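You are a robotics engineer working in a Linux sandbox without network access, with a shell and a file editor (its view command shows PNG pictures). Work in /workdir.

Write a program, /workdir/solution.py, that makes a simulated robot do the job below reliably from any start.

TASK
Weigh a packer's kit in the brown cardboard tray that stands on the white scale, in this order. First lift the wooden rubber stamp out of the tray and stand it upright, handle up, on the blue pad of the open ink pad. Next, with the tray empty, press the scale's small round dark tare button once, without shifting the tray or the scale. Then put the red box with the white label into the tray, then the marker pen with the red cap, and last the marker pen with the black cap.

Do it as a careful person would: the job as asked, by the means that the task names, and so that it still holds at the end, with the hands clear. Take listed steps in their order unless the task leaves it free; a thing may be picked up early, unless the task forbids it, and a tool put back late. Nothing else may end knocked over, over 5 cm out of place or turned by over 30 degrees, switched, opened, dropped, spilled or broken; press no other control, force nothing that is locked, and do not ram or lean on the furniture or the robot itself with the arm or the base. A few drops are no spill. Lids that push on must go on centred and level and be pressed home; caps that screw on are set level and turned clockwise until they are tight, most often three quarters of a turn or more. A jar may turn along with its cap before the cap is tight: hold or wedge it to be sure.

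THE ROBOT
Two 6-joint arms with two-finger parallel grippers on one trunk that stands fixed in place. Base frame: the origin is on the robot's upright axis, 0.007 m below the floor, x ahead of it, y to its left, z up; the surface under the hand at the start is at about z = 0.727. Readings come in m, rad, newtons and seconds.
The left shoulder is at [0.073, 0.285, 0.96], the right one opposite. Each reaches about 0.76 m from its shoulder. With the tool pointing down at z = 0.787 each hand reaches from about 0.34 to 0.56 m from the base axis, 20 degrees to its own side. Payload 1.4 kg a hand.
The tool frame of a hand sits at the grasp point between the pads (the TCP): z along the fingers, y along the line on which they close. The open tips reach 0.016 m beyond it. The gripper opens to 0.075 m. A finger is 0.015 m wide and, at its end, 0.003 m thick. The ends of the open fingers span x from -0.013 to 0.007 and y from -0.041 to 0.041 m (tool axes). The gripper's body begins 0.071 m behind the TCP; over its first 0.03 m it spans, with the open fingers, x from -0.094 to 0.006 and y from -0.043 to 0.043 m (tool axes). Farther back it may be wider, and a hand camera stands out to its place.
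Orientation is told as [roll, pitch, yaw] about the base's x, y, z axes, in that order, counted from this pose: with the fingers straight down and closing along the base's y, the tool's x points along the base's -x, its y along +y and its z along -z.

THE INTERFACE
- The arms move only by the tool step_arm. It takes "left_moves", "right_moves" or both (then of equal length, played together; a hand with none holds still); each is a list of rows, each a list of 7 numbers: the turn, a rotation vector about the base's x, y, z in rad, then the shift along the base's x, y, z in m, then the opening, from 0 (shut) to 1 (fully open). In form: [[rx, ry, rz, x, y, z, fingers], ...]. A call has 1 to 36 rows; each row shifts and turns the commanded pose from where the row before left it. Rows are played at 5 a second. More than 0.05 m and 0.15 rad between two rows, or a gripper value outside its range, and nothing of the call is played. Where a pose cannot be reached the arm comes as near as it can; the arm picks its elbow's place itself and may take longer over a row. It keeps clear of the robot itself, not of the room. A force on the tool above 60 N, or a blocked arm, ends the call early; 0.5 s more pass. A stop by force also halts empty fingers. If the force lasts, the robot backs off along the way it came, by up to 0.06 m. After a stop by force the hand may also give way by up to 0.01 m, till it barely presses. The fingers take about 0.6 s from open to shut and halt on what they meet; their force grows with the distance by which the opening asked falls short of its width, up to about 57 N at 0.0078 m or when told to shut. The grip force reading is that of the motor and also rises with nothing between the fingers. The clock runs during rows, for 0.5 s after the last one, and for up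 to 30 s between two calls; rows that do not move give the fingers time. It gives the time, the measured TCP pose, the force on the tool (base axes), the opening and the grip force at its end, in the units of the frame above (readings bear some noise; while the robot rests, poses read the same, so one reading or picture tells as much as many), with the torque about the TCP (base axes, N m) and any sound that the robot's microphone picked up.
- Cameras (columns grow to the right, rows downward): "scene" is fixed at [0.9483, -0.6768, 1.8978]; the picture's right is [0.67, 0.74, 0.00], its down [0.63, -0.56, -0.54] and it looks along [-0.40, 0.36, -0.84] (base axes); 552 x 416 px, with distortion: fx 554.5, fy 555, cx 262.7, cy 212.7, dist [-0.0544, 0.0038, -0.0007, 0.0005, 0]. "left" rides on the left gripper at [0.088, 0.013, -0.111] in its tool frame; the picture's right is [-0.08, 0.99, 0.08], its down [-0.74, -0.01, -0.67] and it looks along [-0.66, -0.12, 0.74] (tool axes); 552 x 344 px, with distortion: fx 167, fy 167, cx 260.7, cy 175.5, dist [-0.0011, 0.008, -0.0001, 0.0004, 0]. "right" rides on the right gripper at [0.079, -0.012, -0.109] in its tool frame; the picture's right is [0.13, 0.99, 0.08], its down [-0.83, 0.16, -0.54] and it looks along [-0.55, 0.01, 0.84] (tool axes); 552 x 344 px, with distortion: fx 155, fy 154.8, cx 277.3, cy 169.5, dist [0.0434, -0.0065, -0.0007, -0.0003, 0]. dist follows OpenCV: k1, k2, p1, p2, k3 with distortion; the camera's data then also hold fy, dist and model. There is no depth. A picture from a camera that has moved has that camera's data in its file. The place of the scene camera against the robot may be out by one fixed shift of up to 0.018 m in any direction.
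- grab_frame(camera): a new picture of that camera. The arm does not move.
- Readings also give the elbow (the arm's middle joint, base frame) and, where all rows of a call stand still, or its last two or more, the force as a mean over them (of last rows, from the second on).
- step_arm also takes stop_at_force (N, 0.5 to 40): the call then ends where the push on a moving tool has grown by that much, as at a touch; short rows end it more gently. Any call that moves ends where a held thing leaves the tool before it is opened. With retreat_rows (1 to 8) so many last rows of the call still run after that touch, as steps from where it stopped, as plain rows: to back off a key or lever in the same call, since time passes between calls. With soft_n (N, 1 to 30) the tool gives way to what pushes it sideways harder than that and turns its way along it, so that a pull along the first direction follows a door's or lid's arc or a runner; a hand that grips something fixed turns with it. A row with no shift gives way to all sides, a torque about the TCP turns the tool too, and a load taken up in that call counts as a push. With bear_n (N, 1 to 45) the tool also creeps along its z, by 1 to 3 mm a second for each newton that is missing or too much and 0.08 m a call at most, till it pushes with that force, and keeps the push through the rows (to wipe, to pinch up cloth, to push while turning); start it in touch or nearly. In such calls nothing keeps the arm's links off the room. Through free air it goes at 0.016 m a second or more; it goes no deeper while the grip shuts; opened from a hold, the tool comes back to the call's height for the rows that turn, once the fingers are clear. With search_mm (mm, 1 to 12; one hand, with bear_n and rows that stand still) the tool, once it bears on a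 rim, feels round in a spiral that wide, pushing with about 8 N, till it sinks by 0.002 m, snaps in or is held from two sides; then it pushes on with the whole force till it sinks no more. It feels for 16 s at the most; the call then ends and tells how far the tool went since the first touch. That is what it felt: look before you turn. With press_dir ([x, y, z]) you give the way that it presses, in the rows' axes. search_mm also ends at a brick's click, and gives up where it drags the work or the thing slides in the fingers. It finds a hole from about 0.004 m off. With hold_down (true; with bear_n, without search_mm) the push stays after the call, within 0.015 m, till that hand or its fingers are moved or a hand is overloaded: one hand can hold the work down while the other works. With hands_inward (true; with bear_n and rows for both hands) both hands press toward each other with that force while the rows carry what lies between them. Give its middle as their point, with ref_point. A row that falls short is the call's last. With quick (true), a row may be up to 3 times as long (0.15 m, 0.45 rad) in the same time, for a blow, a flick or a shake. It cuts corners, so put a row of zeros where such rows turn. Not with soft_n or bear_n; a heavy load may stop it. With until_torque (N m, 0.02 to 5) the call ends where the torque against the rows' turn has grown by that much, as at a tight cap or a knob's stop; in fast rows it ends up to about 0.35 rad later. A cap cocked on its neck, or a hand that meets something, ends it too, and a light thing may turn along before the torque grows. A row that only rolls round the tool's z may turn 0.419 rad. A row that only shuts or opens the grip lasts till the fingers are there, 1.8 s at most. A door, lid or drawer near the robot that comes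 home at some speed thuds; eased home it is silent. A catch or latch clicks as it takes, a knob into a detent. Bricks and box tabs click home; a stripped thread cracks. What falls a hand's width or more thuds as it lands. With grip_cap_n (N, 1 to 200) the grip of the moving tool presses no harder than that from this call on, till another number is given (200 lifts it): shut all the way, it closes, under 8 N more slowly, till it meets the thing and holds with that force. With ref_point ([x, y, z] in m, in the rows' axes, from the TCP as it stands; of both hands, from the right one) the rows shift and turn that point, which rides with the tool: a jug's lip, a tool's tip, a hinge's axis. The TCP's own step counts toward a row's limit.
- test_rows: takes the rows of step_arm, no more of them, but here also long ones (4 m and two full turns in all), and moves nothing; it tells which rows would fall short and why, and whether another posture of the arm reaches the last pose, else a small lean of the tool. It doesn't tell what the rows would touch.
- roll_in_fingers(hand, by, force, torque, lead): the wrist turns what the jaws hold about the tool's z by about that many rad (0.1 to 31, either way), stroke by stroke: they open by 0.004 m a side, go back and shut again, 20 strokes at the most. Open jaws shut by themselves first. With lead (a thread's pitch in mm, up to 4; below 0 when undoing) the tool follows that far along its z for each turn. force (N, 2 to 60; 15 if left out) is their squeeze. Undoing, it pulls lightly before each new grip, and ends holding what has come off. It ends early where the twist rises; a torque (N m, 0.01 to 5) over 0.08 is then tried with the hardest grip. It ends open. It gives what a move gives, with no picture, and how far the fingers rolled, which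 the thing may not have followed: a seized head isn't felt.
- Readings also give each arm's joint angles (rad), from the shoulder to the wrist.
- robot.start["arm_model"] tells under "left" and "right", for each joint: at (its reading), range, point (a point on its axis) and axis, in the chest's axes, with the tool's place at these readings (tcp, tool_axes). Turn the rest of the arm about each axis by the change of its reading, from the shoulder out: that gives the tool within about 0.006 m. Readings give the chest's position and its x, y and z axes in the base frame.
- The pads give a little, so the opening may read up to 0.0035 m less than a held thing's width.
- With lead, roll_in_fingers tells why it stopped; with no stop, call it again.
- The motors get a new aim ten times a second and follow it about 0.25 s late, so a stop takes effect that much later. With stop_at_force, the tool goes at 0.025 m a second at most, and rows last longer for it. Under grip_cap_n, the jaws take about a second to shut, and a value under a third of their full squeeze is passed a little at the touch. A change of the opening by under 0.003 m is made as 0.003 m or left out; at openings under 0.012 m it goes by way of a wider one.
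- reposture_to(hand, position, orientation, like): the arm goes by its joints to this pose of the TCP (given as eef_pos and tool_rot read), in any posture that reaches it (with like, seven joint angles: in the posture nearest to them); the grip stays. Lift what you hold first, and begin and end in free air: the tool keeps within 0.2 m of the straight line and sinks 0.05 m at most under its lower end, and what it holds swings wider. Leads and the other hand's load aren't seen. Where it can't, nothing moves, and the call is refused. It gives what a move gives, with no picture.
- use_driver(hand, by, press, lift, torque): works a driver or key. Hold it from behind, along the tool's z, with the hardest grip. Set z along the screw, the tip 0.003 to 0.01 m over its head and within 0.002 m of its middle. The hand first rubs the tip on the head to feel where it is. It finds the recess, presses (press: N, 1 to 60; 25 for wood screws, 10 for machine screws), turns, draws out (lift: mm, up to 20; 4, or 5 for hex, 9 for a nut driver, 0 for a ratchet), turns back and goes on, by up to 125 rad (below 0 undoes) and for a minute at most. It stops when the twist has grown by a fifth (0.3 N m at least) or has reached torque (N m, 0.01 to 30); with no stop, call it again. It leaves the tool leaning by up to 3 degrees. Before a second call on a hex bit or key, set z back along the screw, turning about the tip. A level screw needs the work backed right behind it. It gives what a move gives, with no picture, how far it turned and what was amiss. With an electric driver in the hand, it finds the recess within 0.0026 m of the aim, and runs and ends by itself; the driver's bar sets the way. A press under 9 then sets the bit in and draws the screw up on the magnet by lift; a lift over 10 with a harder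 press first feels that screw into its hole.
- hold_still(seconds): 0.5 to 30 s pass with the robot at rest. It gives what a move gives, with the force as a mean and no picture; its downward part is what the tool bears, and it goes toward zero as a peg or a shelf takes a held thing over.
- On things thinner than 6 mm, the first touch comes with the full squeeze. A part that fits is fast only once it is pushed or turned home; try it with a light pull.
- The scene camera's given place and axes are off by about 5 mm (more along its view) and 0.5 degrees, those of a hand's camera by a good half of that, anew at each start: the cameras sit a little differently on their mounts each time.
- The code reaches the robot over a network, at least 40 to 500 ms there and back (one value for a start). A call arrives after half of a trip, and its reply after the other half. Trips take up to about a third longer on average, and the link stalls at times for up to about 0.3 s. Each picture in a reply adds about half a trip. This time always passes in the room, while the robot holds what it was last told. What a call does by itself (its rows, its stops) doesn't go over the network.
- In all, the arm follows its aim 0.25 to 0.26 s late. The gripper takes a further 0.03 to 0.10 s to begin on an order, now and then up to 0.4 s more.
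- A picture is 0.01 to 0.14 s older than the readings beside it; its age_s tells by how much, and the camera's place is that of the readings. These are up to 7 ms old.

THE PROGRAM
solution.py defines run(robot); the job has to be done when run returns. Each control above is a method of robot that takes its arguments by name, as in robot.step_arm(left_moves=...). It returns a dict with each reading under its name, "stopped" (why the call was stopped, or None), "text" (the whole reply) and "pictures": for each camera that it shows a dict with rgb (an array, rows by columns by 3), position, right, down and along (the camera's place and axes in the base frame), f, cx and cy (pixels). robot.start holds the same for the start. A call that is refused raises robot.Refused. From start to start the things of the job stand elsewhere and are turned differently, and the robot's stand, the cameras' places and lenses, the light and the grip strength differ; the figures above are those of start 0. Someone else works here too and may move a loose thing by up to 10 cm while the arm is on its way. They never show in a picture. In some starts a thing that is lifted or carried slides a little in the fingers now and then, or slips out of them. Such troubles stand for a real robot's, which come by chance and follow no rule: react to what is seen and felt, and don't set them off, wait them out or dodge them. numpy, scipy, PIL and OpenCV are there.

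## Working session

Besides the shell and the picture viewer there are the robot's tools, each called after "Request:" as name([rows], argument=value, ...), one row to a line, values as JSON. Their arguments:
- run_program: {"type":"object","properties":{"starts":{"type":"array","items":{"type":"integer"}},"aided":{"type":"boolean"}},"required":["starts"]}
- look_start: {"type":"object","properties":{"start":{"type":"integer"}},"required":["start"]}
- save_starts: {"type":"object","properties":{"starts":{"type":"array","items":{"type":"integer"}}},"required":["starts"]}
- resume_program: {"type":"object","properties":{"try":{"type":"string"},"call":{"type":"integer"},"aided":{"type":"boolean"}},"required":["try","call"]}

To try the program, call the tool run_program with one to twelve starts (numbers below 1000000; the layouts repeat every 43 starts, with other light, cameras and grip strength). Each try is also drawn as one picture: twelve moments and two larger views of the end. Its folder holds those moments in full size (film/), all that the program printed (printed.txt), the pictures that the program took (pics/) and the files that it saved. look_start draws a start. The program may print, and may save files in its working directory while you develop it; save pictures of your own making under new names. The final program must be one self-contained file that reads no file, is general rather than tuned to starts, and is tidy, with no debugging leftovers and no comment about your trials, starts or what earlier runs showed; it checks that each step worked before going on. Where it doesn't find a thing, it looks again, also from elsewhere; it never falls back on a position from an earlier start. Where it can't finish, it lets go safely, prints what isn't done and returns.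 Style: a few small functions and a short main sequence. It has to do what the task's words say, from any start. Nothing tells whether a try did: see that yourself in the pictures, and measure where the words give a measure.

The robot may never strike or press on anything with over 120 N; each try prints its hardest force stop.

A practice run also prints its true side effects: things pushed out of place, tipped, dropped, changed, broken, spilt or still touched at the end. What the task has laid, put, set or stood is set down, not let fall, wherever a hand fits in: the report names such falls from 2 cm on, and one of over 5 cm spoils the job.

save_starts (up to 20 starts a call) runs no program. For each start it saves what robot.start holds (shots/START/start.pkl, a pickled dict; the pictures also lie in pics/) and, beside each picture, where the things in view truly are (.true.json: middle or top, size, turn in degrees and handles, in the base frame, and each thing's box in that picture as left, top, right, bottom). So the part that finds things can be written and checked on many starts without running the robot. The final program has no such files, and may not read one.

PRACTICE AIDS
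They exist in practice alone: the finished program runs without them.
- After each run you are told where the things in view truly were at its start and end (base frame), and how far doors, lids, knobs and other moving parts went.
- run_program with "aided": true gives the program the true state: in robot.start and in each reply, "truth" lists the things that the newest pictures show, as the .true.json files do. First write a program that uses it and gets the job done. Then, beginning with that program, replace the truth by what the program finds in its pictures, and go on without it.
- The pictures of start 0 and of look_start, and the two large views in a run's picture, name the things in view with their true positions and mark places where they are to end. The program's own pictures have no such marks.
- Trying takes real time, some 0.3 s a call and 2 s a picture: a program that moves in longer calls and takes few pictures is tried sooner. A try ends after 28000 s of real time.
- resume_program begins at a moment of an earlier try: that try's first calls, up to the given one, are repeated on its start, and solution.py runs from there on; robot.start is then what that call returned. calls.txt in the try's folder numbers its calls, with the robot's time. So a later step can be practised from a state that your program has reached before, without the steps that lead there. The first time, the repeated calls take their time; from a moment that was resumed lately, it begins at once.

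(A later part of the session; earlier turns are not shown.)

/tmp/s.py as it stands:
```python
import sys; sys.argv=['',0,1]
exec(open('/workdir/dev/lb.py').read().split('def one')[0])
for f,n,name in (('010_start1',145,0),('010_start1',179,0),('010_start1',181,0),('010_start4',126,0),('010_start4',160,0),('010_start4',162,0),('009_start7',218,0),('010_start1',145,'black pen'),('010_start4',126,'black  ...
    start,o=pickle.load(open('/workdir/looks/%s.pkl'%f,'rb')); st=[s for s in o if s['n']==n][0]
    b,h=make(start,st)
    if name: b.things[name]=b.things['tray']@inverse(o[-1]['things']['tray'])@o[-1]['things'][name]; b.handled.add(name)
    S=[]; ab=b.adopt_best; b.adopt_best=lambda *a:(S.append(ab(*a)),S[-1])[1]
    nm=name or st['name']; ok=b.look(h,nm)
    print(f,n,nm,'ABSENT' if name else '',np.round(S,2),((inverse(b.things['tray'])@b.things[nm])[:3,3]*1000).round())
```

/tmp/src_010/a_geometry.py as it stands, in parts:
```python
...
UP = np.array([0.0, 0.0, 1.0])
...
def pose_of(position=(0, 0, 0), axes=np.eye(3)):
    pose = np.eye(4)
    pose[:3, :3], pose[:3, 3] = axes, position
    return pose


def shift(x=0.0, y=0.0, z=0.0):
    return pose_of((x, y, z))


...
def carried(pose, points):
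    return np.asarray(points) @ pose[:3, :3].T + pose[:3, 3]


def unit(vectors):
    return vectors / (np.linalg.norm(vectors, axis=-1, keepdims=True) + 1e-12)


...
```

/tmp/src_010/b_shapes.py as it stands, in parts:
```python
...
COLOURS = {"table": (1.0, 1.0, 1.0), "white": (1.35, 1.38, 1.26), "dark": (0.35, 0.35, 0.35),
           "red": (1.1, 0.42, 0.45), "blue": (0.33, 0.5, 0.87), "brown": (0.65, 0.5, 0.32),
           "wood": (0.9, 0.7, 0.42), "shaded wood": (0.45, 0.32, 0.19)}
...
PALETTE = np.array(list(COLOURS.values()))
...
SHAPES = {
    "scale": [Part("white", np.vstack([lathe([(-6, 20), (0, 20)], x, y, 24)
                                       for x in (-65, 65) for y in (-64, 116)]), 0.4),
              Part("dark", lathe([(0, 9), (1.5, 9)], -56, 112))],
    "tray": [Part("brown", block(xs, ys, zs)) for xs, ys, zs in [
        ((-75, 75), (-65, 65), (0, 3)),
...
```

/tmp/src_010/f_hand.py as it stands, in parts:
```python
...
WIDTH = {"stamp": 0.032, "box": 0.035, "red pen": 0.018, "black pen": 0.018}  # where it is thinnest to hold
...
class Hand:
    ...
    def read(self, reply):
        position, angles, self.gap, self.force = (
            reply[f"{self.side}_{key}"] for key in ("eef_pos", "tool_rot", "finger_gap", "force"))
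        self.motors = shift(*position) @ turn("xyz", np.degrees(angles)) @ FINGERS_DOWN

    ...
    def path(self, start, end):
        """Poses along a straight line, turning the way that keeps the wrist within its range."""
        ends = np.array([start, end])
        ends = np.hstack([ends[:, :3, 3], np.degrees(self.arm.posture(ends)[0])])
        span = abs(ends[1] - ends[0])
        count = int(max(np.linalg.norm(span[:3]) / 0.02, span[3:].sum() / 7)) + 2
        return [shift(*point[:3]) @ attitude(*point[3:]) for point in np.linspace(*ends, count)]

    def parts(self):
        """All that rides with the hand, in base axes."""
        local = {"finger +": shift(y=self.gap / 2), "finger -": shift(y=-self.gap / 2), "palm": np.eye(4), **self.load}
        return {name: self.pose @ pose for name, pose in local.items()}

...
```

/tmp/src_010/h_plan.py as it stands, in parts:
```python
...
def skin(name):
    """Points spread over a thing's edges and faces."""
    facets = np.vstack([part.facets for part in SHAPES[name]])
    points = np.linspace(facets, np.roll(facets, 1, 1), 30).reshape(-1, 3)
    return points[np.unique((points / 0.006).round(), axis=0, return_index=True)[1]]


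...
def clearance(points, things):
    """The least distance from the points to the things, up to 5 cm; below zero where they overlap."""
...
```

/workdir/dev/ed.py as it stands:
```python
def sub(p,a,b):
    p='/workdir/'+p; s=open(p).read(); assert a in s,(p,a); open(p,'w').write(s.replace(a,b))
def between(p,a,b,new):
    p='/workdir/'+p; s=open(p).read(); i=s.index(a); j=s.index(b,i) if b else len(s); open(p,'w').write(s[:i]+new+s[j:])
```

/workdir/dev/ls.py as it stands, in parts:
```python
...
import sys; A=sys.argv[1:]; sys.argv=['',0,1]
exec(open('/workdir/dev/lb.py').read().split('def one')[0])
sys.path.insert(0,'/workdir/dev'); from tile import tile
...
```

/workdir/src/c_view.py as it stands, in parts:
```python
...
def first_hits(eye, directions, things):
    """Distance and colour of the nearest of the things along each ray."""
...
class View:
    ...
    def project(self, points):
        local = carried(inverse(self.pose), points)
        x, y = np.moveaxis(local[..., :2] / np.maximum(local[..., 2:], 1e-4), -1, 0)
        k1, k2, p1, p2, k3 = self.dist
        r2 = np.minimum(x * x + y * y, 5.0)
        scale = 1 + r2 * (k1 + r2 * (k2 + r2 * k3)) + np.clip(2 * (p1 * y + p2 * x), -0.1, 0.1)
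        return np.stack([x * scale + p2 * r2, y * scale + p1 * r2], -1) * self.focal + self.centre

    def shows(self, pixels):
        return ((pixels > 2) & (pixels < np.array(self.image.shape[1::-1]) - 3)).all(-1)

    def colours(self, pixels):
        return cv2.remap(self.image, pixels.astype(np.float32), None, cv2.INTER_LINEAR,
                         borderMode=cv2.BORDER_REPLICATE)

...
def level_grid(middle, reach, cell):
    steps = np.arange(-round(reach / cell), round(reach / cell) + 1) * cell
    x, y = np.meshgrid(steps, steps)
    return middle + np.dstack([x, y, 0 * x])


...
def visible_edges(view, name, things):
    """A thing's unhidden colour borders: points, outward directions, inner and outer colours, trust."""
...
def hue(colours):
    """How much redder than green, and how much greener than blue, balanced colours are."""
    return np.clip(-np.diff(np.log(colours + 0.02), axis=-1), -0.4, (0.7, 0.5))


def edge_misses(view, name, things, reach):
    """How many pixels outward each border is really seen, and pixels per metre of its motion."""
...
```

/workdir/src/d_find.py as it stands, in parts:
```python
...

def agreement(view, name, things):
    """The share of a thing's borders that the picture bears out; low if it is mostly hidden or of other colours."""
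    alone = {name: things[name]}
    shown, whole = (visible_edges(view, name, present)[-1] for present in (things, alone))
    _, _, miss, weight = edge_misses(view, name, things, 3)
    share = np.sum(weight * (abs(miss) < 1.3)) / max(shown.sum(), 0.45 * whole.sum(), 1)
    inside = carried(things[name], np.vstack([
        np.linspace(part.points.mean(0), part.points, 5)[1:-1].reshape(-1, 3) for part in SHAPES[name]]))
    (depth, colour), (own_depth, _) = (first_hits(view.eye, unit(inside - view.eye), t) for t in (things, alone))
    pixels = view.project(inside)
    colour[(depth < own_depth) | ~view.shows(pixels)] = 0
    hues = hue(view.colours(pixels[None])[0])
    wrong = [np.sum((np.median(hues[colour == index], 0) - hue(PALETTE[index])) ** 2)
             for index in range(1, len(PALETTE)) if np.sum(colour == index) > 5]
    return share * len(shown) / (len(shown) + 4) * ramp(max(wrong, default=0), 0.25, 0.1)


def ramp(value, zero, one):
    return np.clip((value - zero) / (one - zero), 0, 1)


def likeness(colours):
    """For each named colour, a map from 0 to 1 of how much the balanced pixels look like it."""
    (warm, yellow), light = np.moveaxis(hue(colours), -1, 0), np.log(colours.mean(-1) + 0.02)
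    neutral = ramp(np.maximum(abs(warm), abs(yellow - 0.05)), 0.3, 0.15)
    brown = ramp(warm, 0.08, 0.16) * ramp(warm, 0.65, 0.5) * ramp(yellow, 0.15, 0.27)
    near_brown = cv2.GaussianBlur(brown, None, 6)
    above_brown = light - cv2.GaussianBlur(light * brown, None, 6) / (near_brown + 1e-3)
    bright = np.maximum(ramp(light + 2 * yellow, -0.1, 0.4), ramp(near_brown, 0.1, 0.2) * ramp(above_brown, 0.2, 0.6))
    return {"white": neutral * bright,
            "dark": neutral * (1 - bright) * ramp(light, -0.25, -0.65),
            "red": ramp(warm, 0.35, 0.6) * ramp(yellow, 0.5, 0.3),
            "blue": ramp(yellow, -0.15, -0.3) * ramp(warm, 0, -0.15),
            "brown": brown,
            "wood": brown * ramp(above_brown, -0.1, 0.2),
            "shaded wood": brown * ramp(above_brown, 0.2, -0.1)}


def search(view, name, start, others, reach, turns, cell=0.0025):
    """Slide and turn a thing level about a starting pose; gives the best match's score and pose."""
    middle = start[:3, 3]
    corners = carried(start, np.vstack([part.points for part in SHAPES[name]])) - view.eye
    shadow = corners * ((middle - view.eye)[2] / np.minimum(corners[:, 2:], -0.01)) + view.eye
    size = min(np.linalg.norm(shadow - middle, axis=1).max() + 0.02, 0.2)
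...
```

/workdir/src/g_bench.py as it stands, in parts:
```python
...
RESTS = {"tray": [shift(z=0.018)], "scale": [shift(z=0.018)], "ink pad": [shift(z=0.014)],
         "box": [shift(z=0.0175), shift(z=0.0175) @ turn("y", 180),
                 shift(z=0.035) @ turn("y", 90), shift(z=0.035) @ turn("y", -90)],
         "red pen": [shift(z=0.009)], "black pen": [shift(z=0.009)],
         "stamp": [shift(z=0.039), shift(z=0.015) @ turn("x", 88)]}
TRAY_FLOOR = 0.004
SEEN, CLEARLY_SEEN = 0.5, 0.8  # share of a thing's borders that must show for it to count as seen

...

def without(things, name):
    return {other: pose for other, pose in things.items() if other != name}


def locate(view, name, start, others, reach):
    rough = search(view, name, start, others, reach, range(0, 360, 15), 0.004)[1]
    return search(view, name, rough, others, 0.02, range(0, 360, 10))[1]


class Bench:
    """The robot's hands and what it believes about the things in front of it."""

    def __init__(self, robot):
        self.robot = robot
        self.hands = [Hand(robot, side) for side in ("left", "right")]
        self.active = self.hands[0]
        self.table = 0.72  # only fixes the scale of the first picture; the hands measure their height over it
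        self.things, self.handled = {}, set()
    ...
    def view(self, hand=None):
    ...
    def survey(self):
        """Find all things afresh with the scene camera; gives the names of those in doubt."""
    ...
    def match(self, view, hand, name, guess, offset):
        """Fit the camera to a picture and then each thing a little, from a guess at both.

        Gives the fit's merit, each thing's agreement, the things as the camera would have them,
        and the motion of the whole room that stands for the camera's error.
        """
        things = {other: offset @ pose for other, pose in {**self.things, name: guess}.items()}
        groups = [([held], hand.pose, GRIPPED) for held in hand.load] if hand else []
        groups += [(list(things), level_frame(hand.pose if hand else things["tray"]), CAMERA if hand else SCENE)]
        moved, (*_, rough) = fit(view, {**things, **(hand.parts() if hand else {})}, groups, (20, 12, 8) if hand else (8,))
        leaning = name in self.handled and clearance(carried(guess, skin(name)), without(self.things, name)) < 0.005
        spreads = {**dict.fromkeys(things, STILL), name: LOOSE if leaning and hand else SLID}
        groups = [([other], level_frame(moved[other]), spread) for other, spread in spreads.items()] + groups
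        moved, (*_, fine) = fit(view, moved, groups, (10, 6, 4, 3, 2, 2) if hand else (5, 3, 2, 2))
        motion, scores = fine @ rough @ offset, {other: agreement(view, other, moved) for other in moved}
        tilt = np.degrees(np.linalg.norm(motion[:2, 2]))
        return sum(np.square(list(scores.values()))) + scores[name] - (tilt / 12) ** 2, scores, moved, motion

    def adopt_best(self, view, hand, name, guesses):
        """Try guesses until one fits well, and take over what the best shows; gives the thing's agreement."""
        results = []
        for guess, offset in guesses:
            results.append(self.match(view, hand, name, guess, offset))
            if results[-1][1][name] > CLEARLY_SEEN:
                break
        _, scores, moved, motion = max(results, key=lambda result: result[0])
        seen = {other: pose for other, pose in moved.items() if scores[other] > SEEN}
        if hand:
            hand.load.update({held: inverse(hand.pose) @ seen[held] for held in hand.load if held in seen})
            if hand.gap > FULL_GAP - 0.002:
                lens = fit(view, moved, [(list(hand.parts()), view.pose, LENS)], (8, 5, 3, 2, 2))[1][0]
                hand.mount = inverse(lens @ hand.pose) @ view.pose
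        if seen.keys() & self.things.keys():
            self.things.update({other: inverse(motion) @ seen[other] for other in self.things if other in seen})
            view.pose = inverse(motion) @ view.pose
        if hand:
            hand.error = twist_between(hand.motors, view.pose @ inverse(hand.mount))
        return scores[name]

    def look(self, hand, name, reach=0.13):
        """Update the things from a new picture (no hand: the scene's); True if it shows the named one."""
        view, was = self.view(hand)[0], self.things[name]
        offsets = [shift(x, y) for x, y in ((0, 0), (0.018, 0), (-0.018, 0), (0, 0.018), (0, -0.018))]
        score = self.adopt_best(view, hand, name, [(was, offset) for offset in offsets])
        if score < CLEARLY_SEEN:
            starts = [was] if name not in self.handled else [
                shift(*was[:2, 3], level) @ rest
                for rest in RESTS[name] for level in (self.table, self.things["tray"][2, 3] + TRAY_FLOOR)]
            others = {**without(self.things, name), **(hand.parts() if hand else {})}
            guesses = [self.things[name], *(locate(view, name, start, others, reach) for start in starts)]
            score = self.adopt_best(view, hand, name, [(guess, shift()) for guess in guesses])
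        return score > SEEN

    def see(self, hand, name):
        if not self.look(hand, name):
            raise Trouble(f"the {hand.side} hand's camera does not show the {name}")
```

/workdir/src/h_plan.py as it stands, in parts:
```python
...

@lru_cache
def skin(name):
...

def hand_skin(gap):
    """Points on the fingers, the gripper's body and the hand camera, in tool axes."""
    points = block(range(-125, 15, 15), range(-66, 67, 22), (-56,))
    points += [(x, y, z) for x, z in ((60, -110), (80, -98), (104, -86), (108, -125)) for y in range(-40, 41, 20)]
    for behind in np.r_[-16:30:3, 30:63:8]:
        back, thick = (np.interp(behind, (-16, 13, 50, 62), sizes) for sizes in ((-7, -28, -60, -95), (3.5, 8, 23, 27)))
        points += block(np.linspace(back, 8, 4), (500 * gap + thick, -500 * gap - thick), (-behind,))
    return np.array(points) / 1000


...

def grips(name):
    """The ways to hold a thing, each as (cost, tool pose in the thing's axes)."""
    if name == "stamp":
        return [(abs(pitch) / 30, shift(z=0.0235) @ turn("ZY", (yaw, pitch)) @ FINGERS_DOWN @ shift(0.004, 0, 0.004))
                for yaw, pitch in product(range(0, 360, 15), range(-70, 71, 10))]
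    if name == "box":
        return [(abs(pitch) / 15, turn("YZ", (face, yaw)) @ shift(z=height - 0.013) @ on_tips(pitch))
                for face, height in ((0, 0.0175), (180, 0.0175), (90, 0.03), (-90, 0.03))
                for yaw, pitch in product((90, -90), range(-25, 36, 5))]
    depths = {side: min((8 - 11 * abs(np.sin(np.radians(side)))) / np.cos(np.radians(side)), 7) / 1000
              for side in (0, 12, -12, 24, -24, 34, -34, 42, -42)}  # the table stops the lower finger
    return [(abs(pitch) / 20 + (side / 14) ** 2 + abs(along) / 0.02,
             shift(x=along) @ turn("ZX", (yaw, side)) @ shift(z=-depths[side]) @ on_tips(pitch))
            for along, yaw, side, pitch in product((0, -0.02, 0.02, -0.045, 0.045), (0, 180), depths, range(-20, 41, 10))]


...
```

View /workdir/view/t.png

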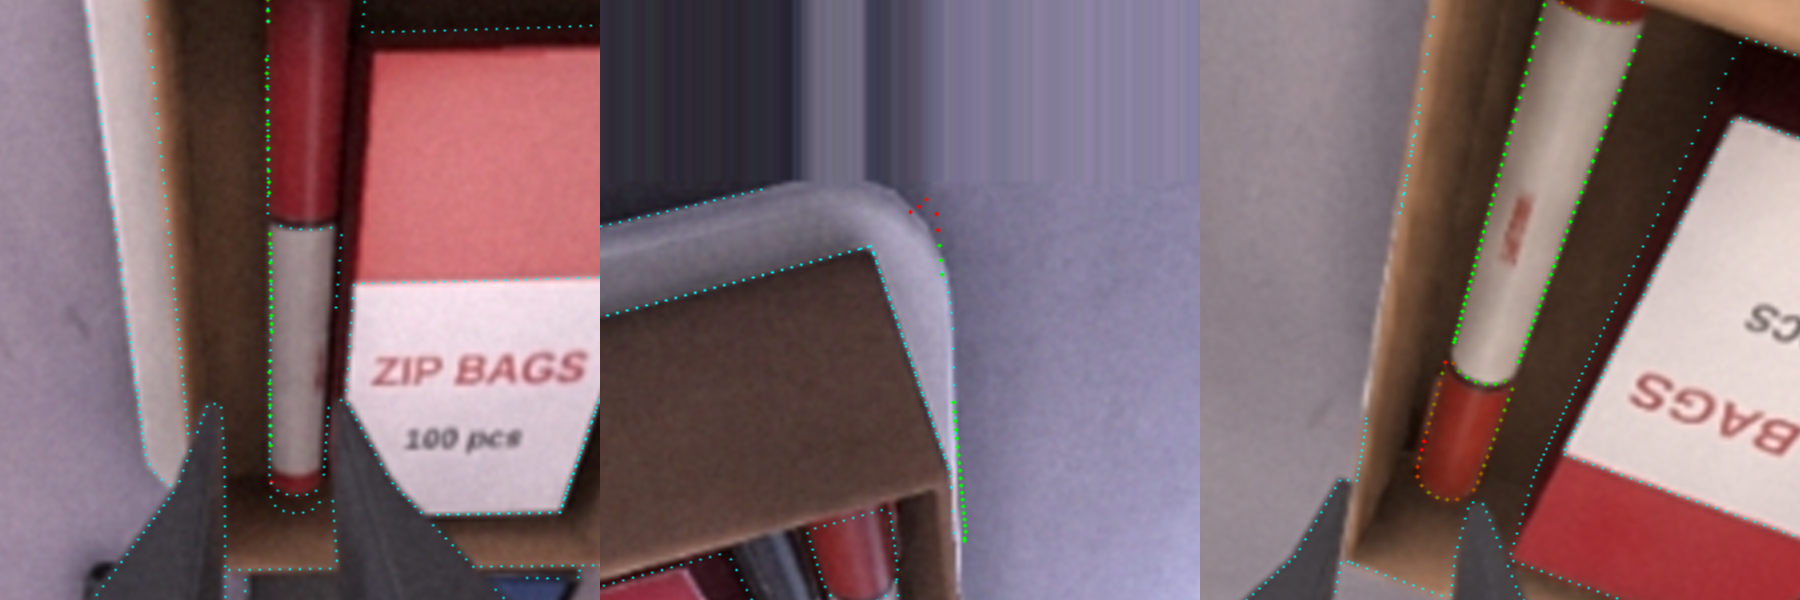

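```bash
cd /workdir; export OMP_NUM_THREADS=1 OPENBLAS_NUM_THREADS=1; cat > /tmp/e.py <<'E'
import sys; sys.path.insert(0,'/workdir/dev')
from ed import *
sub('src/c_view.py','''    return np.clip(-np.diff(np.log(colours + 0.02), axis=-1), -0.4, (0.7, 0.5))
''','''    tint = -np.diff(np.log(colours + 0.02), axis=-1)
    return tint / np.maximum(np.linalg.norm(tint, axis=-1, keepdims=True) / 0.7, 1)
''')
E
python /tmp/e.py; cat > dev/hs.py <<'E'
import sys; sys.argv=['',0,1]
exec(open('/workdir/dev/lb.py').read().split('def one')[0])
def stats(view,things,scores):
    o=[]
    for name in things:
        if name=='palm' or scores[name]<.3: continue
        for k,part in enumerate(SHAPES[name]):
            P=carried(things[name],np.linspace(part.points.mean(0),part.points,7)[1:-1].reshape(-1,3))
            (d,c),(d0,_)=(first_hits(view.eye,unit(P-view.eye),t) for t in (things,{name:things[name]})); u=view.project(P)
            ok=(d>=d0)&view.shows(u)&(c==part.colour)
            if ok.sum()>5: o.append((name,k,*np.median(hue(view.colours(u[None,ok])[0]),0)))
    return o
def one(s):
    start=pickle.load(open('/workdir/shots/%d/start.pkl'%s,'rb'))
    class R: pass
    r=R(); r.start=start; r.grab_frame=lambda **k:start
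    b=Bench(r); doubt=b.survey(); o=[]
    if doubt: print(s,doubt)
    for h in (None,*b.hands):
        v=b.view(h)[0]; _,sc,m,_=b.match(v,h,'tray',b.things['tray'],shift()); o+=stats(v,m,sc)
    return o
if __name__=='__main__':
    O=sum(Pool(2).map(one,range(60)),[])
    for key in sorted({o[:2] for o in O}):
        H=np.array([o[2:] for o in O if o[:2]==key]); e=hue(PALETTE[SHAPES[key[0]][key[1]].colour])
        print(key,len(H),e.round(2),'warm',np.percentile(H[:,0],[1,50,99]).round(2),'yellow',np.percentile(H[:,1],[1,50,99]).round(2),'d2',np.percentile(((H-e)**2).sum(1),[50,95,100]).round(2))
E
python dev/hs.py
```

```text
('black pen', 0) 135 [-0. -0.] warm [-0.05  0.    0.07] yellow [-0.08  0.03  0.1 ] d2 [0.   0.01 0.02]
('black pen', 1) 150 [-0.02  0.09] warm [-0.07 -0.03  0.01] yellow [0.02 0.07 0.12] d2 [0.   0.   0.01]
('black pen', 2) 150 [-0. -0.] warm [-0.06 -0.01  0.05] yellow [-0.05  0.01  0.08] d2 [0.   0.   0.04]
('box', 0) 170 [ 0.7  -0.05] warm [0.55 0.69 0.7 ] yellow [-0.25 -0.1   0.09] d2 [0.01 0.03 0.04]
('box', 1) 174 [-0.02  0.09] warm [-0.1  -0.02  0.01] yellow [0.02 0.06 0.14] d2 [0.   0.   0.02]
('finger +', 0) 62 [-0. -0.] warm [-0.06 -0.03  0.  ] yellow [-0.03 -0.    0.03] d2 [0.   0.   0.01]
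('finger +', 1) 62 [-0. -0.] warm [-0.07 -0.04 -0.  ] yellow [-0.04 -0.01  0.03] d2 [0. 0. 0.]
('finger +', 2) 27 [-0. -0.] warm [-0.05 -0.01  0.01] yellow [-0.01  0.02  0.07] d2 [0.   0.   0.01]
('finger -', 0) 46 [-0. -0.] warm [-0.02  0.01  0.06] yellow [-0.05  0.    0.04] d2 [0. 0. 0.]
('finger -', 1) 46 [-0. -0.] warm [-0.03  0.01  0.05] yellow [-0.06 -0.01  0.03] d2 [0.   0.   0.01]
('finger -', 2) 24 [-0. -0.] warm [-0.06 -0.03  0.01] yellow [-0.03  0.02  0.06] d2 [0.   0.01 0.01]
('ink pad', 0) 3 [-0. -0.] warm [-0.11 -0.09 -0.09] yellow [-0.16 -0.16 -0.16] d2 [0.03 0.04 0.04]
('ink pad', 1) 177 [-0. -0.] warm [-0.04 -0.    0.03] yellow [0.02 0.05 0.12] d2 [0.   0.01 0.02]
('ink pad', 2) 178 [-0.4  -0.54] warm [-0.52 -0.34 -0.19] yellow [-0.58 -0.46 -0.3 ] d2 [0.01 0.07 0.09]
('red pen', 0) 123 [ 0.7  -0.05] warm [0.03 0.51 0.7 ] yellow [-0.09  0.04  0.19] d2 [0.06 0.39 0.54]
('red pen', 1) 137 [-0.02  0.09] warm [-0.06 -0.02  0.03] yellow [0.03 0.07 0.16] d2 [0.   0.   0.01]
('red pen', 2) 142 [ 0.7  -0.05] warm [0.11 0.68 0.7 ] yellow [-0.08  0.06  0.26] d2 [0.02 0.1  0.55]
('scale', 0) 180 [-0.02  0.09] warm [-0.03 -0.    0.03] yellow [0.07 0.1  0.15] d2 [0. 0. 0.]
('scale', 1) 178 [-0. -0.] warm [-0.04 -0.01  0.07] yellow [0.01 0.06 0.14] d2 [0.   0.01 0.03]
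('stamp', 0) 170 [0.32 0.48] warm [0.22 0.32 0.42] yellow [0.27 0.56 0.65] d2 [0.01 0.04 0.07]
('stamp', 1) 157 [0.32 0.48] warm [0.23 0.32 0.41] yellow [0.35 0.56 0.65] d2 [0.01 0.03 0.04]
('stamp', 2) 171 [0.25 0.49] warm [0.2  0.26 0.34] yellow [0.25 0.44 0.65] d2 [0.01 0.03 0.08]
('stamp', 3) 160 [0.32 0.48] warm [0.1  0.33 0.41] yellow [0.11 0.55 0.65] d2 [0.01 0.04 0.22]
('stamp', 4) 160 [0.25 0.49] warm [0.03 0.24 0.3 ] yellow [0.06 0.43 0.62] d2 [0.01 0.08 0.29]
('tray', 0) 180 [0.25 0.42] warm [0.18 0.26 0.34] yellow [0.26 0.38 0.52] d2 [0.   0.02 0.03]
('tray', 1) 177 [0.25 0.42] warm [0.15 0.24 0.38] yellow [0.22 0.34 0.56] d2 [0.01 0.03 0.06]
('tray', 2) 179 [0.25 0.42] warm [0.16 0.24 0.32] yellow [0.2  0.35 0.51] d2 [0.01 0.04 0.1 ]
('tray', 3) 179 [0.25 0.42] warm [0.15 0.25 0.35] yellow [0.22 0.38 0.55] d2 [0.01 0.03 0.08]
('tray', 4) 179 [0.25 0.42] warm [0.17 0.24 0.32] yellow [0.23 0.36 0.53] d2 [0.01 0.03 0.04]
```

```bash
cd /workdir; export OMP_NUM_THREADS=1 OPENBLAS_NUM_THREADS=1; cat > /tmp/e.py <<'E'
import sys; sys.path.insert(0,'/workdir/dev')
from ed import *
s=open('/workdir/src/h_plan.py').read()
moved=s[s.index('@lru_cache'):s.index('def grips')]
sub('src/h_plan.py',moved,'')
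moved=moved.replace('''def hand_skin''','''def core(name, pose):
    """Some hundred points well inside a thing's outline."""
    return carried(pose, 0.6 * skin(name)[::len(skin(name)) // 150 + 1])


def hand_skin''').replace('(-7, -28, -60, -95)','(-7, -35, -68, -95)')
open('/workdir/src/b_shapes.py','a').write('\n\n'+moved.rstrip()+'\n')
between('src/d_find.py','def agreement','\n\ndef ramp','''def agreement(view, name, things):
    """The share of a thing's borders that the picture bears out; low if it is mostly hidden or of other colours."""
    alone, points = {name: things[name]}, core(name, things[name])
    shown, whole = (visible_edges(view, name, present)[-1] for present in (things, alone))
    _, _, miss, weight = edge_misses(view, name, things, 3)
    share = np.sum(weight * (abs(miss) < 1.3)) / max(shown.sum(), 0.45 * whole.sum(), 1)
    rays, pixels = unit(points - view.eye), view.project(points)
    depth, colour = first_hits(view.eye, rays, alone)
    colour *= view.shows(pixels) & (depth <= first_hits(view.eye, rays, things)[0])
    hues = hue(view.colours(pixels[None])[0])
    wrong = [np.sum((np.median(hues[colour == index], 0) - hue(PALETTE[index])) ** 2)
             for index in range(1, len(PALETTE)) if np.sum(colour == index) > 8]
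    return share * len(shown) / (len(shown) + 4) * ramp(max(wrong, default=0), 0.3, 0.12)
''')
sub('src/b_shapes.py','"red": (1.1, 0.42, 0.45), "blue": (0.33, 0.5, 0.87)','"red": (1.1, 0.42, 0.43), "blue": (0.35, 0.5, 0.82)')
sub('src/g_bench.py','''        tilt = np.degrees''','''        scores[name] *= has_room(name, moved[name], {other: moved[other] for other in things})
        tilt = np.degrees''')
sub('src/g_bench.py','''def locate(view, name, start, others, reach):
    rough = search(view, name, start, others, reach, range(0, 360, 15), 0.004)[1]
    return search(view, name, rough, others, 0.02, range(0, 360, 10))[1]
''','''def has_room(name, pose, things):
    return name not in WIDTH or clearance(core(name, pose), without(things, name)) > 0


def locate(view, name, start, others, reach):
    rough = search(view, name, start, others, reach, range(0, 360, 15), 0.004)[1]
    return search(view, name, rough, others, 0.02, range(0, 360, 10))[1]


def comb(view, name, things, others, table):
    """Search patch by patch round a thing's last place, on whatever surface is there; gives the best poses."""
    spots = level_grid(np.append(things[name][:2, 3], table), 0.06, 0.03).reshape(-1, 3)
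    sky = spots.mean(0) + 10 * UP
    beneath = {other: pose for other, pose in without(things, name).items() if "pen" not in other}
    spots[:, 2] = np.maximum(sky[2] - first_hits(sky, unit(spots - sky), beneath)[0], table)
    found = [search(view, name, shift(*spot) @ rest, others, 0.018, range(0, 360, 12), 0.003)
             for spot, rest in product(spots, RESTS[name])]
    return [pose for _, pose in sorted(found, key=lambda match: -match[0]) if has_room(name, pose, things)][:8]
''')
between('src/g_bench.py','    def look(','    def see(','''    def look(self, hand, name, reach=0.13):
        """Update the things from a new picture (no hand: the scene's); True if it shows the named one."""
        view, was = self.view(hand)[0], self.things[name]
        offsets = [shift(x, y) for x, y in ((0, 0), (0.018, 0), (-0.018, 0), (0, 0.018), (0, -0.018))]
        score = self.adopt_best(view, hand, name, [was], offsets)
        others = {**without(self.things, name), **(hand.parts() if hand else {})}
        if score < CLEARLY_SEEN:
            rests = RESTS[name] if name in self.handled else RESTS[name][:1]
            guesses = [locate(view, name, shift(*was[:2, 3], self.table) @ rest, others, reach) for rest in rests]
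            if score < SEEN + 0.1 and name in WIDTH:
                guesses += comb(view, name, self.things, others, self.table)
            score = self.adopt_best(view, hand, name, [self.things[name], *guesses], offsets[:1])
        return score > SEEN

''')
sub('src/g_bench.py','name, guesses):','name, guesses, offsets):')
sub('src/g_bench.py','for guess, offset in guesses:','for guess, offset in product(guesses, offsets):')
E
python /tmp/e.py; time python /tmp/s.py;  python dev/ls.py 010_start4:160 010_start4:162 010_start1:181 | tail -52
```

```text
010_start1 145 red pen  [0.79 0.76] [ -1. -33.  12.]
010_start1 179 black pen  [0. 0.] [ -1. -41.  31.]
010_start1 181 black pen  [0.4  0.34] [ -1. -39.  31.]
010_start4 126 red pen  [0.86] [  1. -46.  15.]
010_start4 160 black pen  [0.15 0.09] [ -0. -44.  33.]
010_start4 162 black pen  [0.   0.26] [ -2. -45.  33.]
009_start7 218 black pen  [0.05 0.69] [  0. -53.  15.]
010_start1 145 black pen ABSENT [0.49 0.81] [ -1. -33.  11.]
010_start4 126 black pen ABSENT [0.   0.17] [ -1. -44.  33.]
010_start1 94 red pen ABSENT [0.   0.59] [  5. -12.  48.]
010_start4 95 red pen ABSENT [0.  0.7] [-136. -119.   -9.]
010_start4 95 black pen ABSENT [0.03 0.82] [  7. -87.  -9.]
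  3.62 0.14 [  0. -44.  33.] [  5. -46.  41.] [ 1.  -0.1  0.1]
  3.61 0.13 [  0. -44.  33.] [  2. -46.  42.] [ 1.  -0.1  0.1]
  3.69 0.15 [  0. -44.  33.] [ 16. -48.  39.] [ 0.9 -0.1  0.3]
  3.66 0.18 [  0. -44.  33.] [ -2. -46.  34.] [ 1.  -0.1  0.1]
  3.65 0.17 [  0. -44.  33.] [  1. -44.  43.] [ 1.  -0.1  0.1]
  3.70 0.20 [ -0. -44.  33.] [ -7. -46.  34.] [ 1.  -0.1  0.1]
  3.83 0.00 [ 56. -78.  -9.] [ 57. -71. -10.] [ 1.   0.2 -0. ]
  3.78 0.00 [ 68. -75.   9.] [ 69. -68.   7.] [1. 0. 0.]
  3.57 0.00 [ -0. -76.   9.] [ -4. -65.  10.] [-1.  0.  0.]
  3.81 0.00 [-20. -13.  49.] [-27. -10.  45.] [-1.  -0.2 -0.2]
  3.72 0.00 [15. 25. 49.] [ 4. 24. 41.] [0.8 0.6 0. ]
  3.80 0.00 [ -8. -15.  49.] [-10. -11.  49.] [-0.9 -0.3 -0.2]
  3.62 0.16 [ 92. -16.   9.] [ 95. -13.   8.] [0.1 1.  0. ]
  3.83 0.00 [28. -7. 49.] [23. -6. 46.] [1.  0.1 0. ]
  3.93 0.09 [-21.  16.  49.] [-17.  19.  48.] [-0.  1. -0.]
010_start4:160 False
  3.25 0.00 [ -0. -44.  33.] [  5. -39.  33.] [ 1.  -0.1  0. ]
  3.25 0.00 [ -0. -44.  33.] [  4. -39.  33.] [ 1.  -0.1  0. ]
  3.22 0.00 [ -0. -44.  33.] [  4. -40.  33.] [ 1.  -0.1  0. ]
  3.24 0.00 [ -0. -44.  33.] [  5. -39.  33.] [ 1.  -0.1  0. ]
  3.23 0.00 [ -0. -44.  33.] [  5. -39.  33.] [ 1.  -0.1 -0. ]
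  2.78 0.00 [ -1. -44.  33.] [ -5. -47.  33.] [ 1.   0.1 -0. ]
  2.97 0.00 [-68.  84.  -9.] [-66.  80.  -9.] [ 0.1 -1.   0. ]
  3.27 0.30 [  2. -13.  49.] [  0. -15.  49.] [-0. -1.  0.]
  3.28 0.26 [-83. -62.  12.] [-86. -62.  12.] [-0. -1.  0.]
  2.91 0.00 [ -4. -20.  49.] [-13. -17.  49.] [ 0.9 -0.4  0. ]
  2.89 0.00 [-49. -11.  49.] [-48. -13.  49.] [-1.  0. -0.]
  3.00 0.09 [-2.  2. 49.] [ 2.  5. 49.] [ 0.7 -0.7 -0. ]
  3.15 0.16 [ 22. -99.  -9.] [ 26. -95.  -9.] [-1.   0.3 -0. ]
010_start4:162 False
  3.52 0.10 [ -1. -41.  31.] [  6. -46.  31.] [ 1. -0.  0.]
  3.51 0.09 [ -1. -41.  31.] [  5. -45.  31.] [1. 0. 0.]
  0.32 0.02 [ -1. -41.  31.] [ -5. -33.  31.] [ 1. -0.  0.]
  3.96 0.40 [ -1. -41.  31.] [  8. -52.  31.] [ 1.  -0.1  0. ]
  3.48 0.08 [ -1. -41.  31.] [  7. -46.  31.] [ 1. -0.  0.]
  3.98 0.39 [ -1. -40.  31.] [  7. -52.  31.] [ 1. -0.  0.]
  3.46 0.00 [81. 73. -9.] [78. 73. -9.] [ 0.1 -1.  -0. ]
  3.43 0.00 [50. 38. 49.] [60. 36. 49.] [1. 0. 0.]
  4.00 0.39 [ 25. -85.   9.] [ 28. -82.   9.] [-1.  -0.1  0. ]
  3.79 0.28 [-21. -83.   9.] [-27. -82.   9.] [ 1.  -0.1 -0. ]
  4.06 0.34 [ 15. -59.  59.] [ 15. -56.  59.] [ 1.  0. -0.]
  3.44 0.00 [  8. -18.  49.] [  5. -16.  49.] [-1. -0.  0.]
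  3.70 0.21 [  1. -13.  49.] [ -1. -17.  49.] [-0. -1.  0.]
  3.70 0.20 [-61. -78.   9.] [-61. -77.   9.] [-1.   0.1  0. ]
  3.92 0.33 [-91.  24.  12.] [-85.  33.  12.] [ 0. -1. -0.]
010_start1:181 False
real	1m2.183s
user	1m2.071s
sys	0m0.100s
```

```bash
cd /workdir; export OMP_NUM_THREADS=1 OPENBLAS_NUM_THREADS=1; python dev/ls.py "010_start4:95:black pen" "010_start1:145:black pen" 010_start1:179 | tail -17
```

```text
010_start1:145:black pen True
  4.56 0.00 [ -1. -42.  31.] [ -2. -47.  11.] [ 1.   0.  -0.1]
  4.53 0.00 [ -1. -42.  31.] [ -2. -47.  11.] [ 1.   0.  -0.1]
  4.55 0.00 [ -1. -42.  31.] [ -2. -47.  11.] [ 1.   0.  -0.1]
  4.54 0.00 [ -1. -42.  31.] [ -2. -47.  11.] [ 1.   0.  -0.1]
  4.54 0.00 [ -1. -42.  31.] [ -2. -47.  11.] [ 1.   0.  -0.1]
  4.56 0.00 [ -1. -41.  31.] [ -2. -47.  11.] [ 1.   0.  -0.1]
  3.99 0.00 [-71. -76.  -9.] [-68. -71.  -7.] [-1.   0.2  0. ]
  4.56 0.00 [ -3. -48.  12.] [ -2. -47.  10.] [ 1.   0.  -0.1]
  4.06 0.00 [  6. -13.  49.] [  2. -14.  48.] [-1.  0. -0.]
  3.96 0.00 [  6. -13.  49.] [ 15. -14.  49.] [-1. -0.  0.]
  4.24 0.22 [ 66. -75.  12.] [ 65. -77.  13.] [ 1. -0.  0.]
  4.02 0.00 [ 53. -20.  49.] [ 55. -23.  51.] [ 0. -1. -0.]
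  4.57 0.00 [-12. -49.  12.] [ -2. -47.  10.] [ 1.   0.  -0.1]
  4.54 0.00 [ 12. -48.  12.] [ -2. -47.  10.] [ 1.   0.  -0.1]
  4.25 0.24 [-18. -14.  49.] [-19. -14.  48.] [-1. -0.  0.]
010_start1:179 False
```

View /workdir/view/t.png

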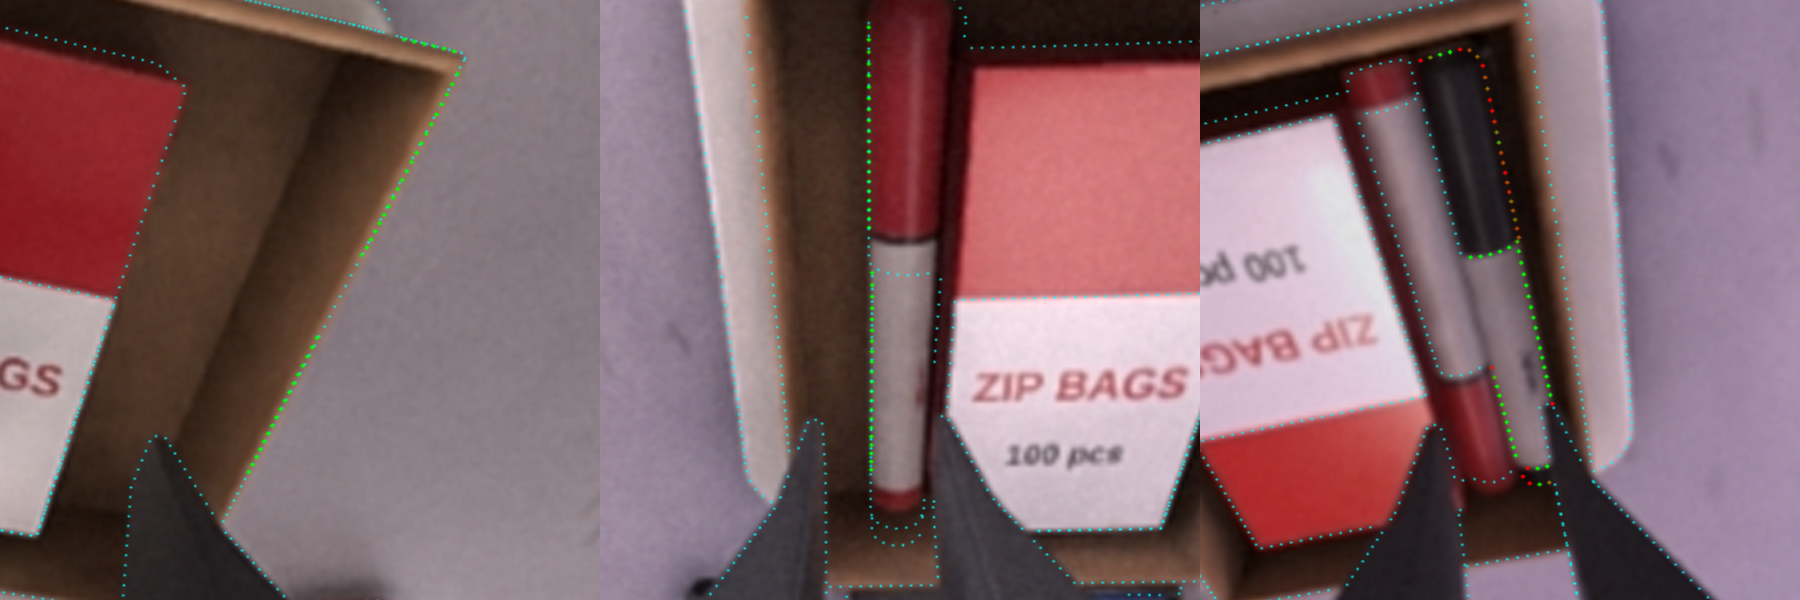

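```bash
cd /workdir; export OMP_NUM_THREADS=1 OPENBLAS_NUM_THREADS=1; cat > /tmp/e.py <<'E'
import sys; sys.path.insert(0,'/workdir/dev')
from ed import *
between('src/d_find.py','def agreement','\n\ndef likeness','''def ramp(value, zero, one):
    return np.clip((value - zero) / (one - zero), 0, 1)


def presence(view, name, things):
    """From 0 to 1: whether a thing should make a difference to the picture, and its colours show there."""
    points = core(name, things[name])
    points = points[view.shows(view.project(points))]
    if not len(points):
        return 0.0
    (depth, colour), (other_depth, other_colour) = (
        first_hits(view.eye, unit(points - view.eye), group) for group in ({name: things[name]}, without(things, name)))
    colour *= (depth < other_depth) & (colour != other_colour)
    hues = hue(view.colours(view.project(points)[None])[0])
    wrong = [np.sum((np.median(hues[colour == index], 0) - hue(PALETTE[index])) ** 2)
             for index in range(1, len(PALETTE)) if np.sum(colour == index) > 8]
    return ramp(np.mean(colour > 0), 0.1, 0.35) * ramp(max(wrong, default=0), 0.3, 0.12)


def agreement(view, name, things):
    """The share of a thing's borders that the picture bears out; low if it is mostly hidden."""
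    shown, whole = (visible_edges(view, name, group)[-1] for group in (things, {name: things[name]}))
    _, _, miss, weight = edge_misses(view, name, things, 3)
    share = np.sum(weight * (abs(miss) < 1.3)) / max(shown.sum(), 0.45 * whole.sum(), 1)
    return share * len(shown) / (len(shown) + 4) * (presence(view, name, things) if name in WIDTH else 1)
''')
sub('src/g_bench.py','clearance(core(name, pose), without','clearance(core(name, shift(z=0.004) @ pose), without')
sub('src/g_bench.py','''def without(things, name):
    return {other: pose for other, pose in things.items() if other != name}


''','')
sub('src/b_shapes.py','@lru_cache','''def without(things, name):
    return {other: pose for other, pose in things.items() if other != name}


@lru_cache''')
E
python /tmp/e.py; time python /tmp/s.py &  python dev/ls.py 010_start4:160 010_start4:162 010_start1:181 > /tmp/o1; wait; head -16 /tmp/o1
```

```text
010_start1 145 red pen  [0.79 0.76] [ -1. -33.  12.]
010_start1 179 black pen  [0.58 0.55] [ -2. -47.  10.]
010_start1 181 black pen  [0.4  0.39] [ -0. -40.  31.]
010_start4 126 red pen  [0.86] [  1. -46.  15.]
010_start4 160 black pen  [0.15 0.  ] [ -0. -45.  33.]
010_start4 162 black pen  [0.   0.26] [ -2. -45.  33.]
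009_start7 218 black pen  [0.05 0.01] [ -1. -38.  37.]
010_start1 145 black pen ABSENT [0.   0.08] [ -3. -38.  31.]
010_start4 126 black pen ABSENT [0.   0.04] [ -1. -44.  33.]
010_start1 94 red pen ABSENT [0. 0.] [ -4. -36.  12.]
010_start4 95 red pen ABSENT [0. 0.] [  3. -45.  14.]
010_start4 95 black pen ABSENT [0.03 0.04] [ -1. -43.  33.]
  3.57 0.11 [  0. -44.  33.] [  5. -46.  41.] [ 1.  -0.1  0.1]
  3.58 0.10 [  0. -44.  33.] [  2. -46.  42.] [ 1.  -0.1  0.1]
  3.69 0.15 [  0. -44.  33.] [ 16. -48.  39.] [ 0.9 -0.1  0.3]
  3.47 0.02 [  0. -44.  33.] [ -2. -46.  34.] [ 1.  -0.1  0.1]
  3.64 0.16 [  0. -44.  33.] [  1. -44.  43.] [ 1.  -0.1  0.1]
  3.52 0.06 [ -0. -44.  33.] [ -7. -46.  34.] [ 1.  -0.1  0.1]
  3.83 0.00 [ 56. -78.  -9.] [ 57. -71. -10.] [ 1.   0.2 -0. ]
  3.78 0.00 [ 68. -75.   9.] [ 69. -68.   7.] [1. 0. 0.]
  3.57 0.00 [ -0. -76.   9.] [ -4. -65.  10.] [-1.  0.  0.]
  3.83 0.00 [-15.  24.  49.] [-22.  23.  41.] [0.1 1.  0. ]
  3.81 0.00 [-20. -13.  49.] [-27. -10.  45.] [-1.  -0.2 -0.2]
  3.72 0.00 [15. 25. 49.] [ 4. 24. 41.] [0.8 0.6 0. ]
  3.81 0.01 [ -8. -15.  49.] [-10. -11.  49.] [-0.9 -0.3 -0.2]
  3.62 0.16 [ 92. -16.   9.] [ 95. -13.   8.] [0.1 1.  0. ]
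  3.83 0.00 [28. -7. 49.] [23. -6. 46.] [1.  0.1 0. ]
010_start4:160 False
real	1m3.713s
user	1m3.498s
sys	0m0.128s
```

```bash
cd /workdir; export OMP_NUM_THREADS=1 OPENBLAS_NUM_THREADS=1; cat > /tmp/e.py <<'E'
import sys; sys.path.insert(0,'/workdir/dev')
from ed import *
sub('src/g_bench.py','''class Bench:''','''def rolled_apart(things, name):
    """Where two pens lie after one was let go on top of the other: side by side, either way round."""
    lower, upper = things.get("red pen"), things[name]
    if name != "black pen" or np.linalg.norm((upper - lower)[:3, 3]) > 0.04:
        return []
    middle, across = np.append(upper[:2, 3], lower[2, 3]), 0.0095 * np.cross(UP, upper[:3, 0])
    return [{name: pose_of(middle + side * across, upper[:3, :3]), "red pen": pose_of(middle - side * across, lower[:3, :3])}
            for side in (1, -1)]


class Bench:''')
sub('src/g_bench.py','{**self.things, name: guess}','{**self.things, **guess}')
sub('src/g_bench.py','clearance(carried(guess, skin(name)), without(self.things, name))','clearance(carried(things[name], skin(name)), without(things, name))')
between('src/g_bench.py','        score = self.adopt_best(view, hand, name, [was]','    def see(','''        score = self.adopt_best(view, hand, name, [{}, *rolled_apart(self.things, name)], offsets)
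        others = {**without(self.things, name), **(hand.parts() if hand else {})}
        if score < CLEARLY_SEEN:
            rests = RESTS[name] if name in self.handled else RESTS[name][:1]
            found = [locate(view, name, shift(*was[:2, 3], self.table) @ rest, others, reach) for rest in rests]
            if score < SEEN and name in WIDTH:
                found += comb(view, name, self.things, others, self.table)
            score = self.adopt_best(view, hand, name, [{}, *({name: pose} for pose in found)], offsets[:1])
        return score > SEEN

''')
sub('src/g_bench.py','SEEN, CLEARLY_SEEN = 0.5, 0.8','SEEN, CLEARLY_SEEN = 0.45, 0.8')
sub('dev/ls.py',"@a[2])","@{**b.things,**a[2]}[nm])")
E
python /tmp/e.py; time python /tmp/s.py ; time python dev/lm.py '*' 2
```

```text
010_start1 145 red pen  [0.79 0.76] [ -1. -33.  12.]
010_start1 179 black pen  [0.58 0.52] [ -2. -47.  10.]
010_start1 181 black pen  [0.52 0.52] [ -1. -46.  12.]
010_start4 126 red pen  [0.86] [  1. -46.  15.]
010_start4 160 black pen  [0.35 0.22] [  1. -42.  33.]
010_start4 162 black pen  [0.57 0.57] [  2. -29.  14.]
009_start7 218 black pen  [0.67 0.65] [  0. -53.  15.]
010_start1 145 black pen ABSENT [0.   0.08] [ -3. -38.  31.]
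010_start4 126 black pen ABSENT [0. 0.] [ -1. -46.  33.]
010_start1 94 red pen ABSENT [0. 0.] [ -4. -36.  12.]
010_start4 95 red pen ABSENT [0. 0.] [  3. -45.  14.]
010_start4 95 black pen ABSENT [0.03 0.04] [ -1. -43.  33.]
009_start7 12 stamp 0.10 True [0.   0.45] 58.5
010_start1 99 red pen 0.07 True [0.21 0.73] 6.6
010_start3 6 stamp 0.06 False [0.  0.4] 60.4
010_start4 132 black pen 0.25 True [0.29 0.46] 207.8
84 unseen near 1 wrong 3 junk scores [0.12 0.14 0.15 0.16 0.2  0.25 0.34 0.35 0.4  0.4  0.45 0.46]
real	1m11.547s
user	1m11.447s
sys	0m0.088s

real	5m5.489s
user	10m1.516s
sys	0m1.168s
```

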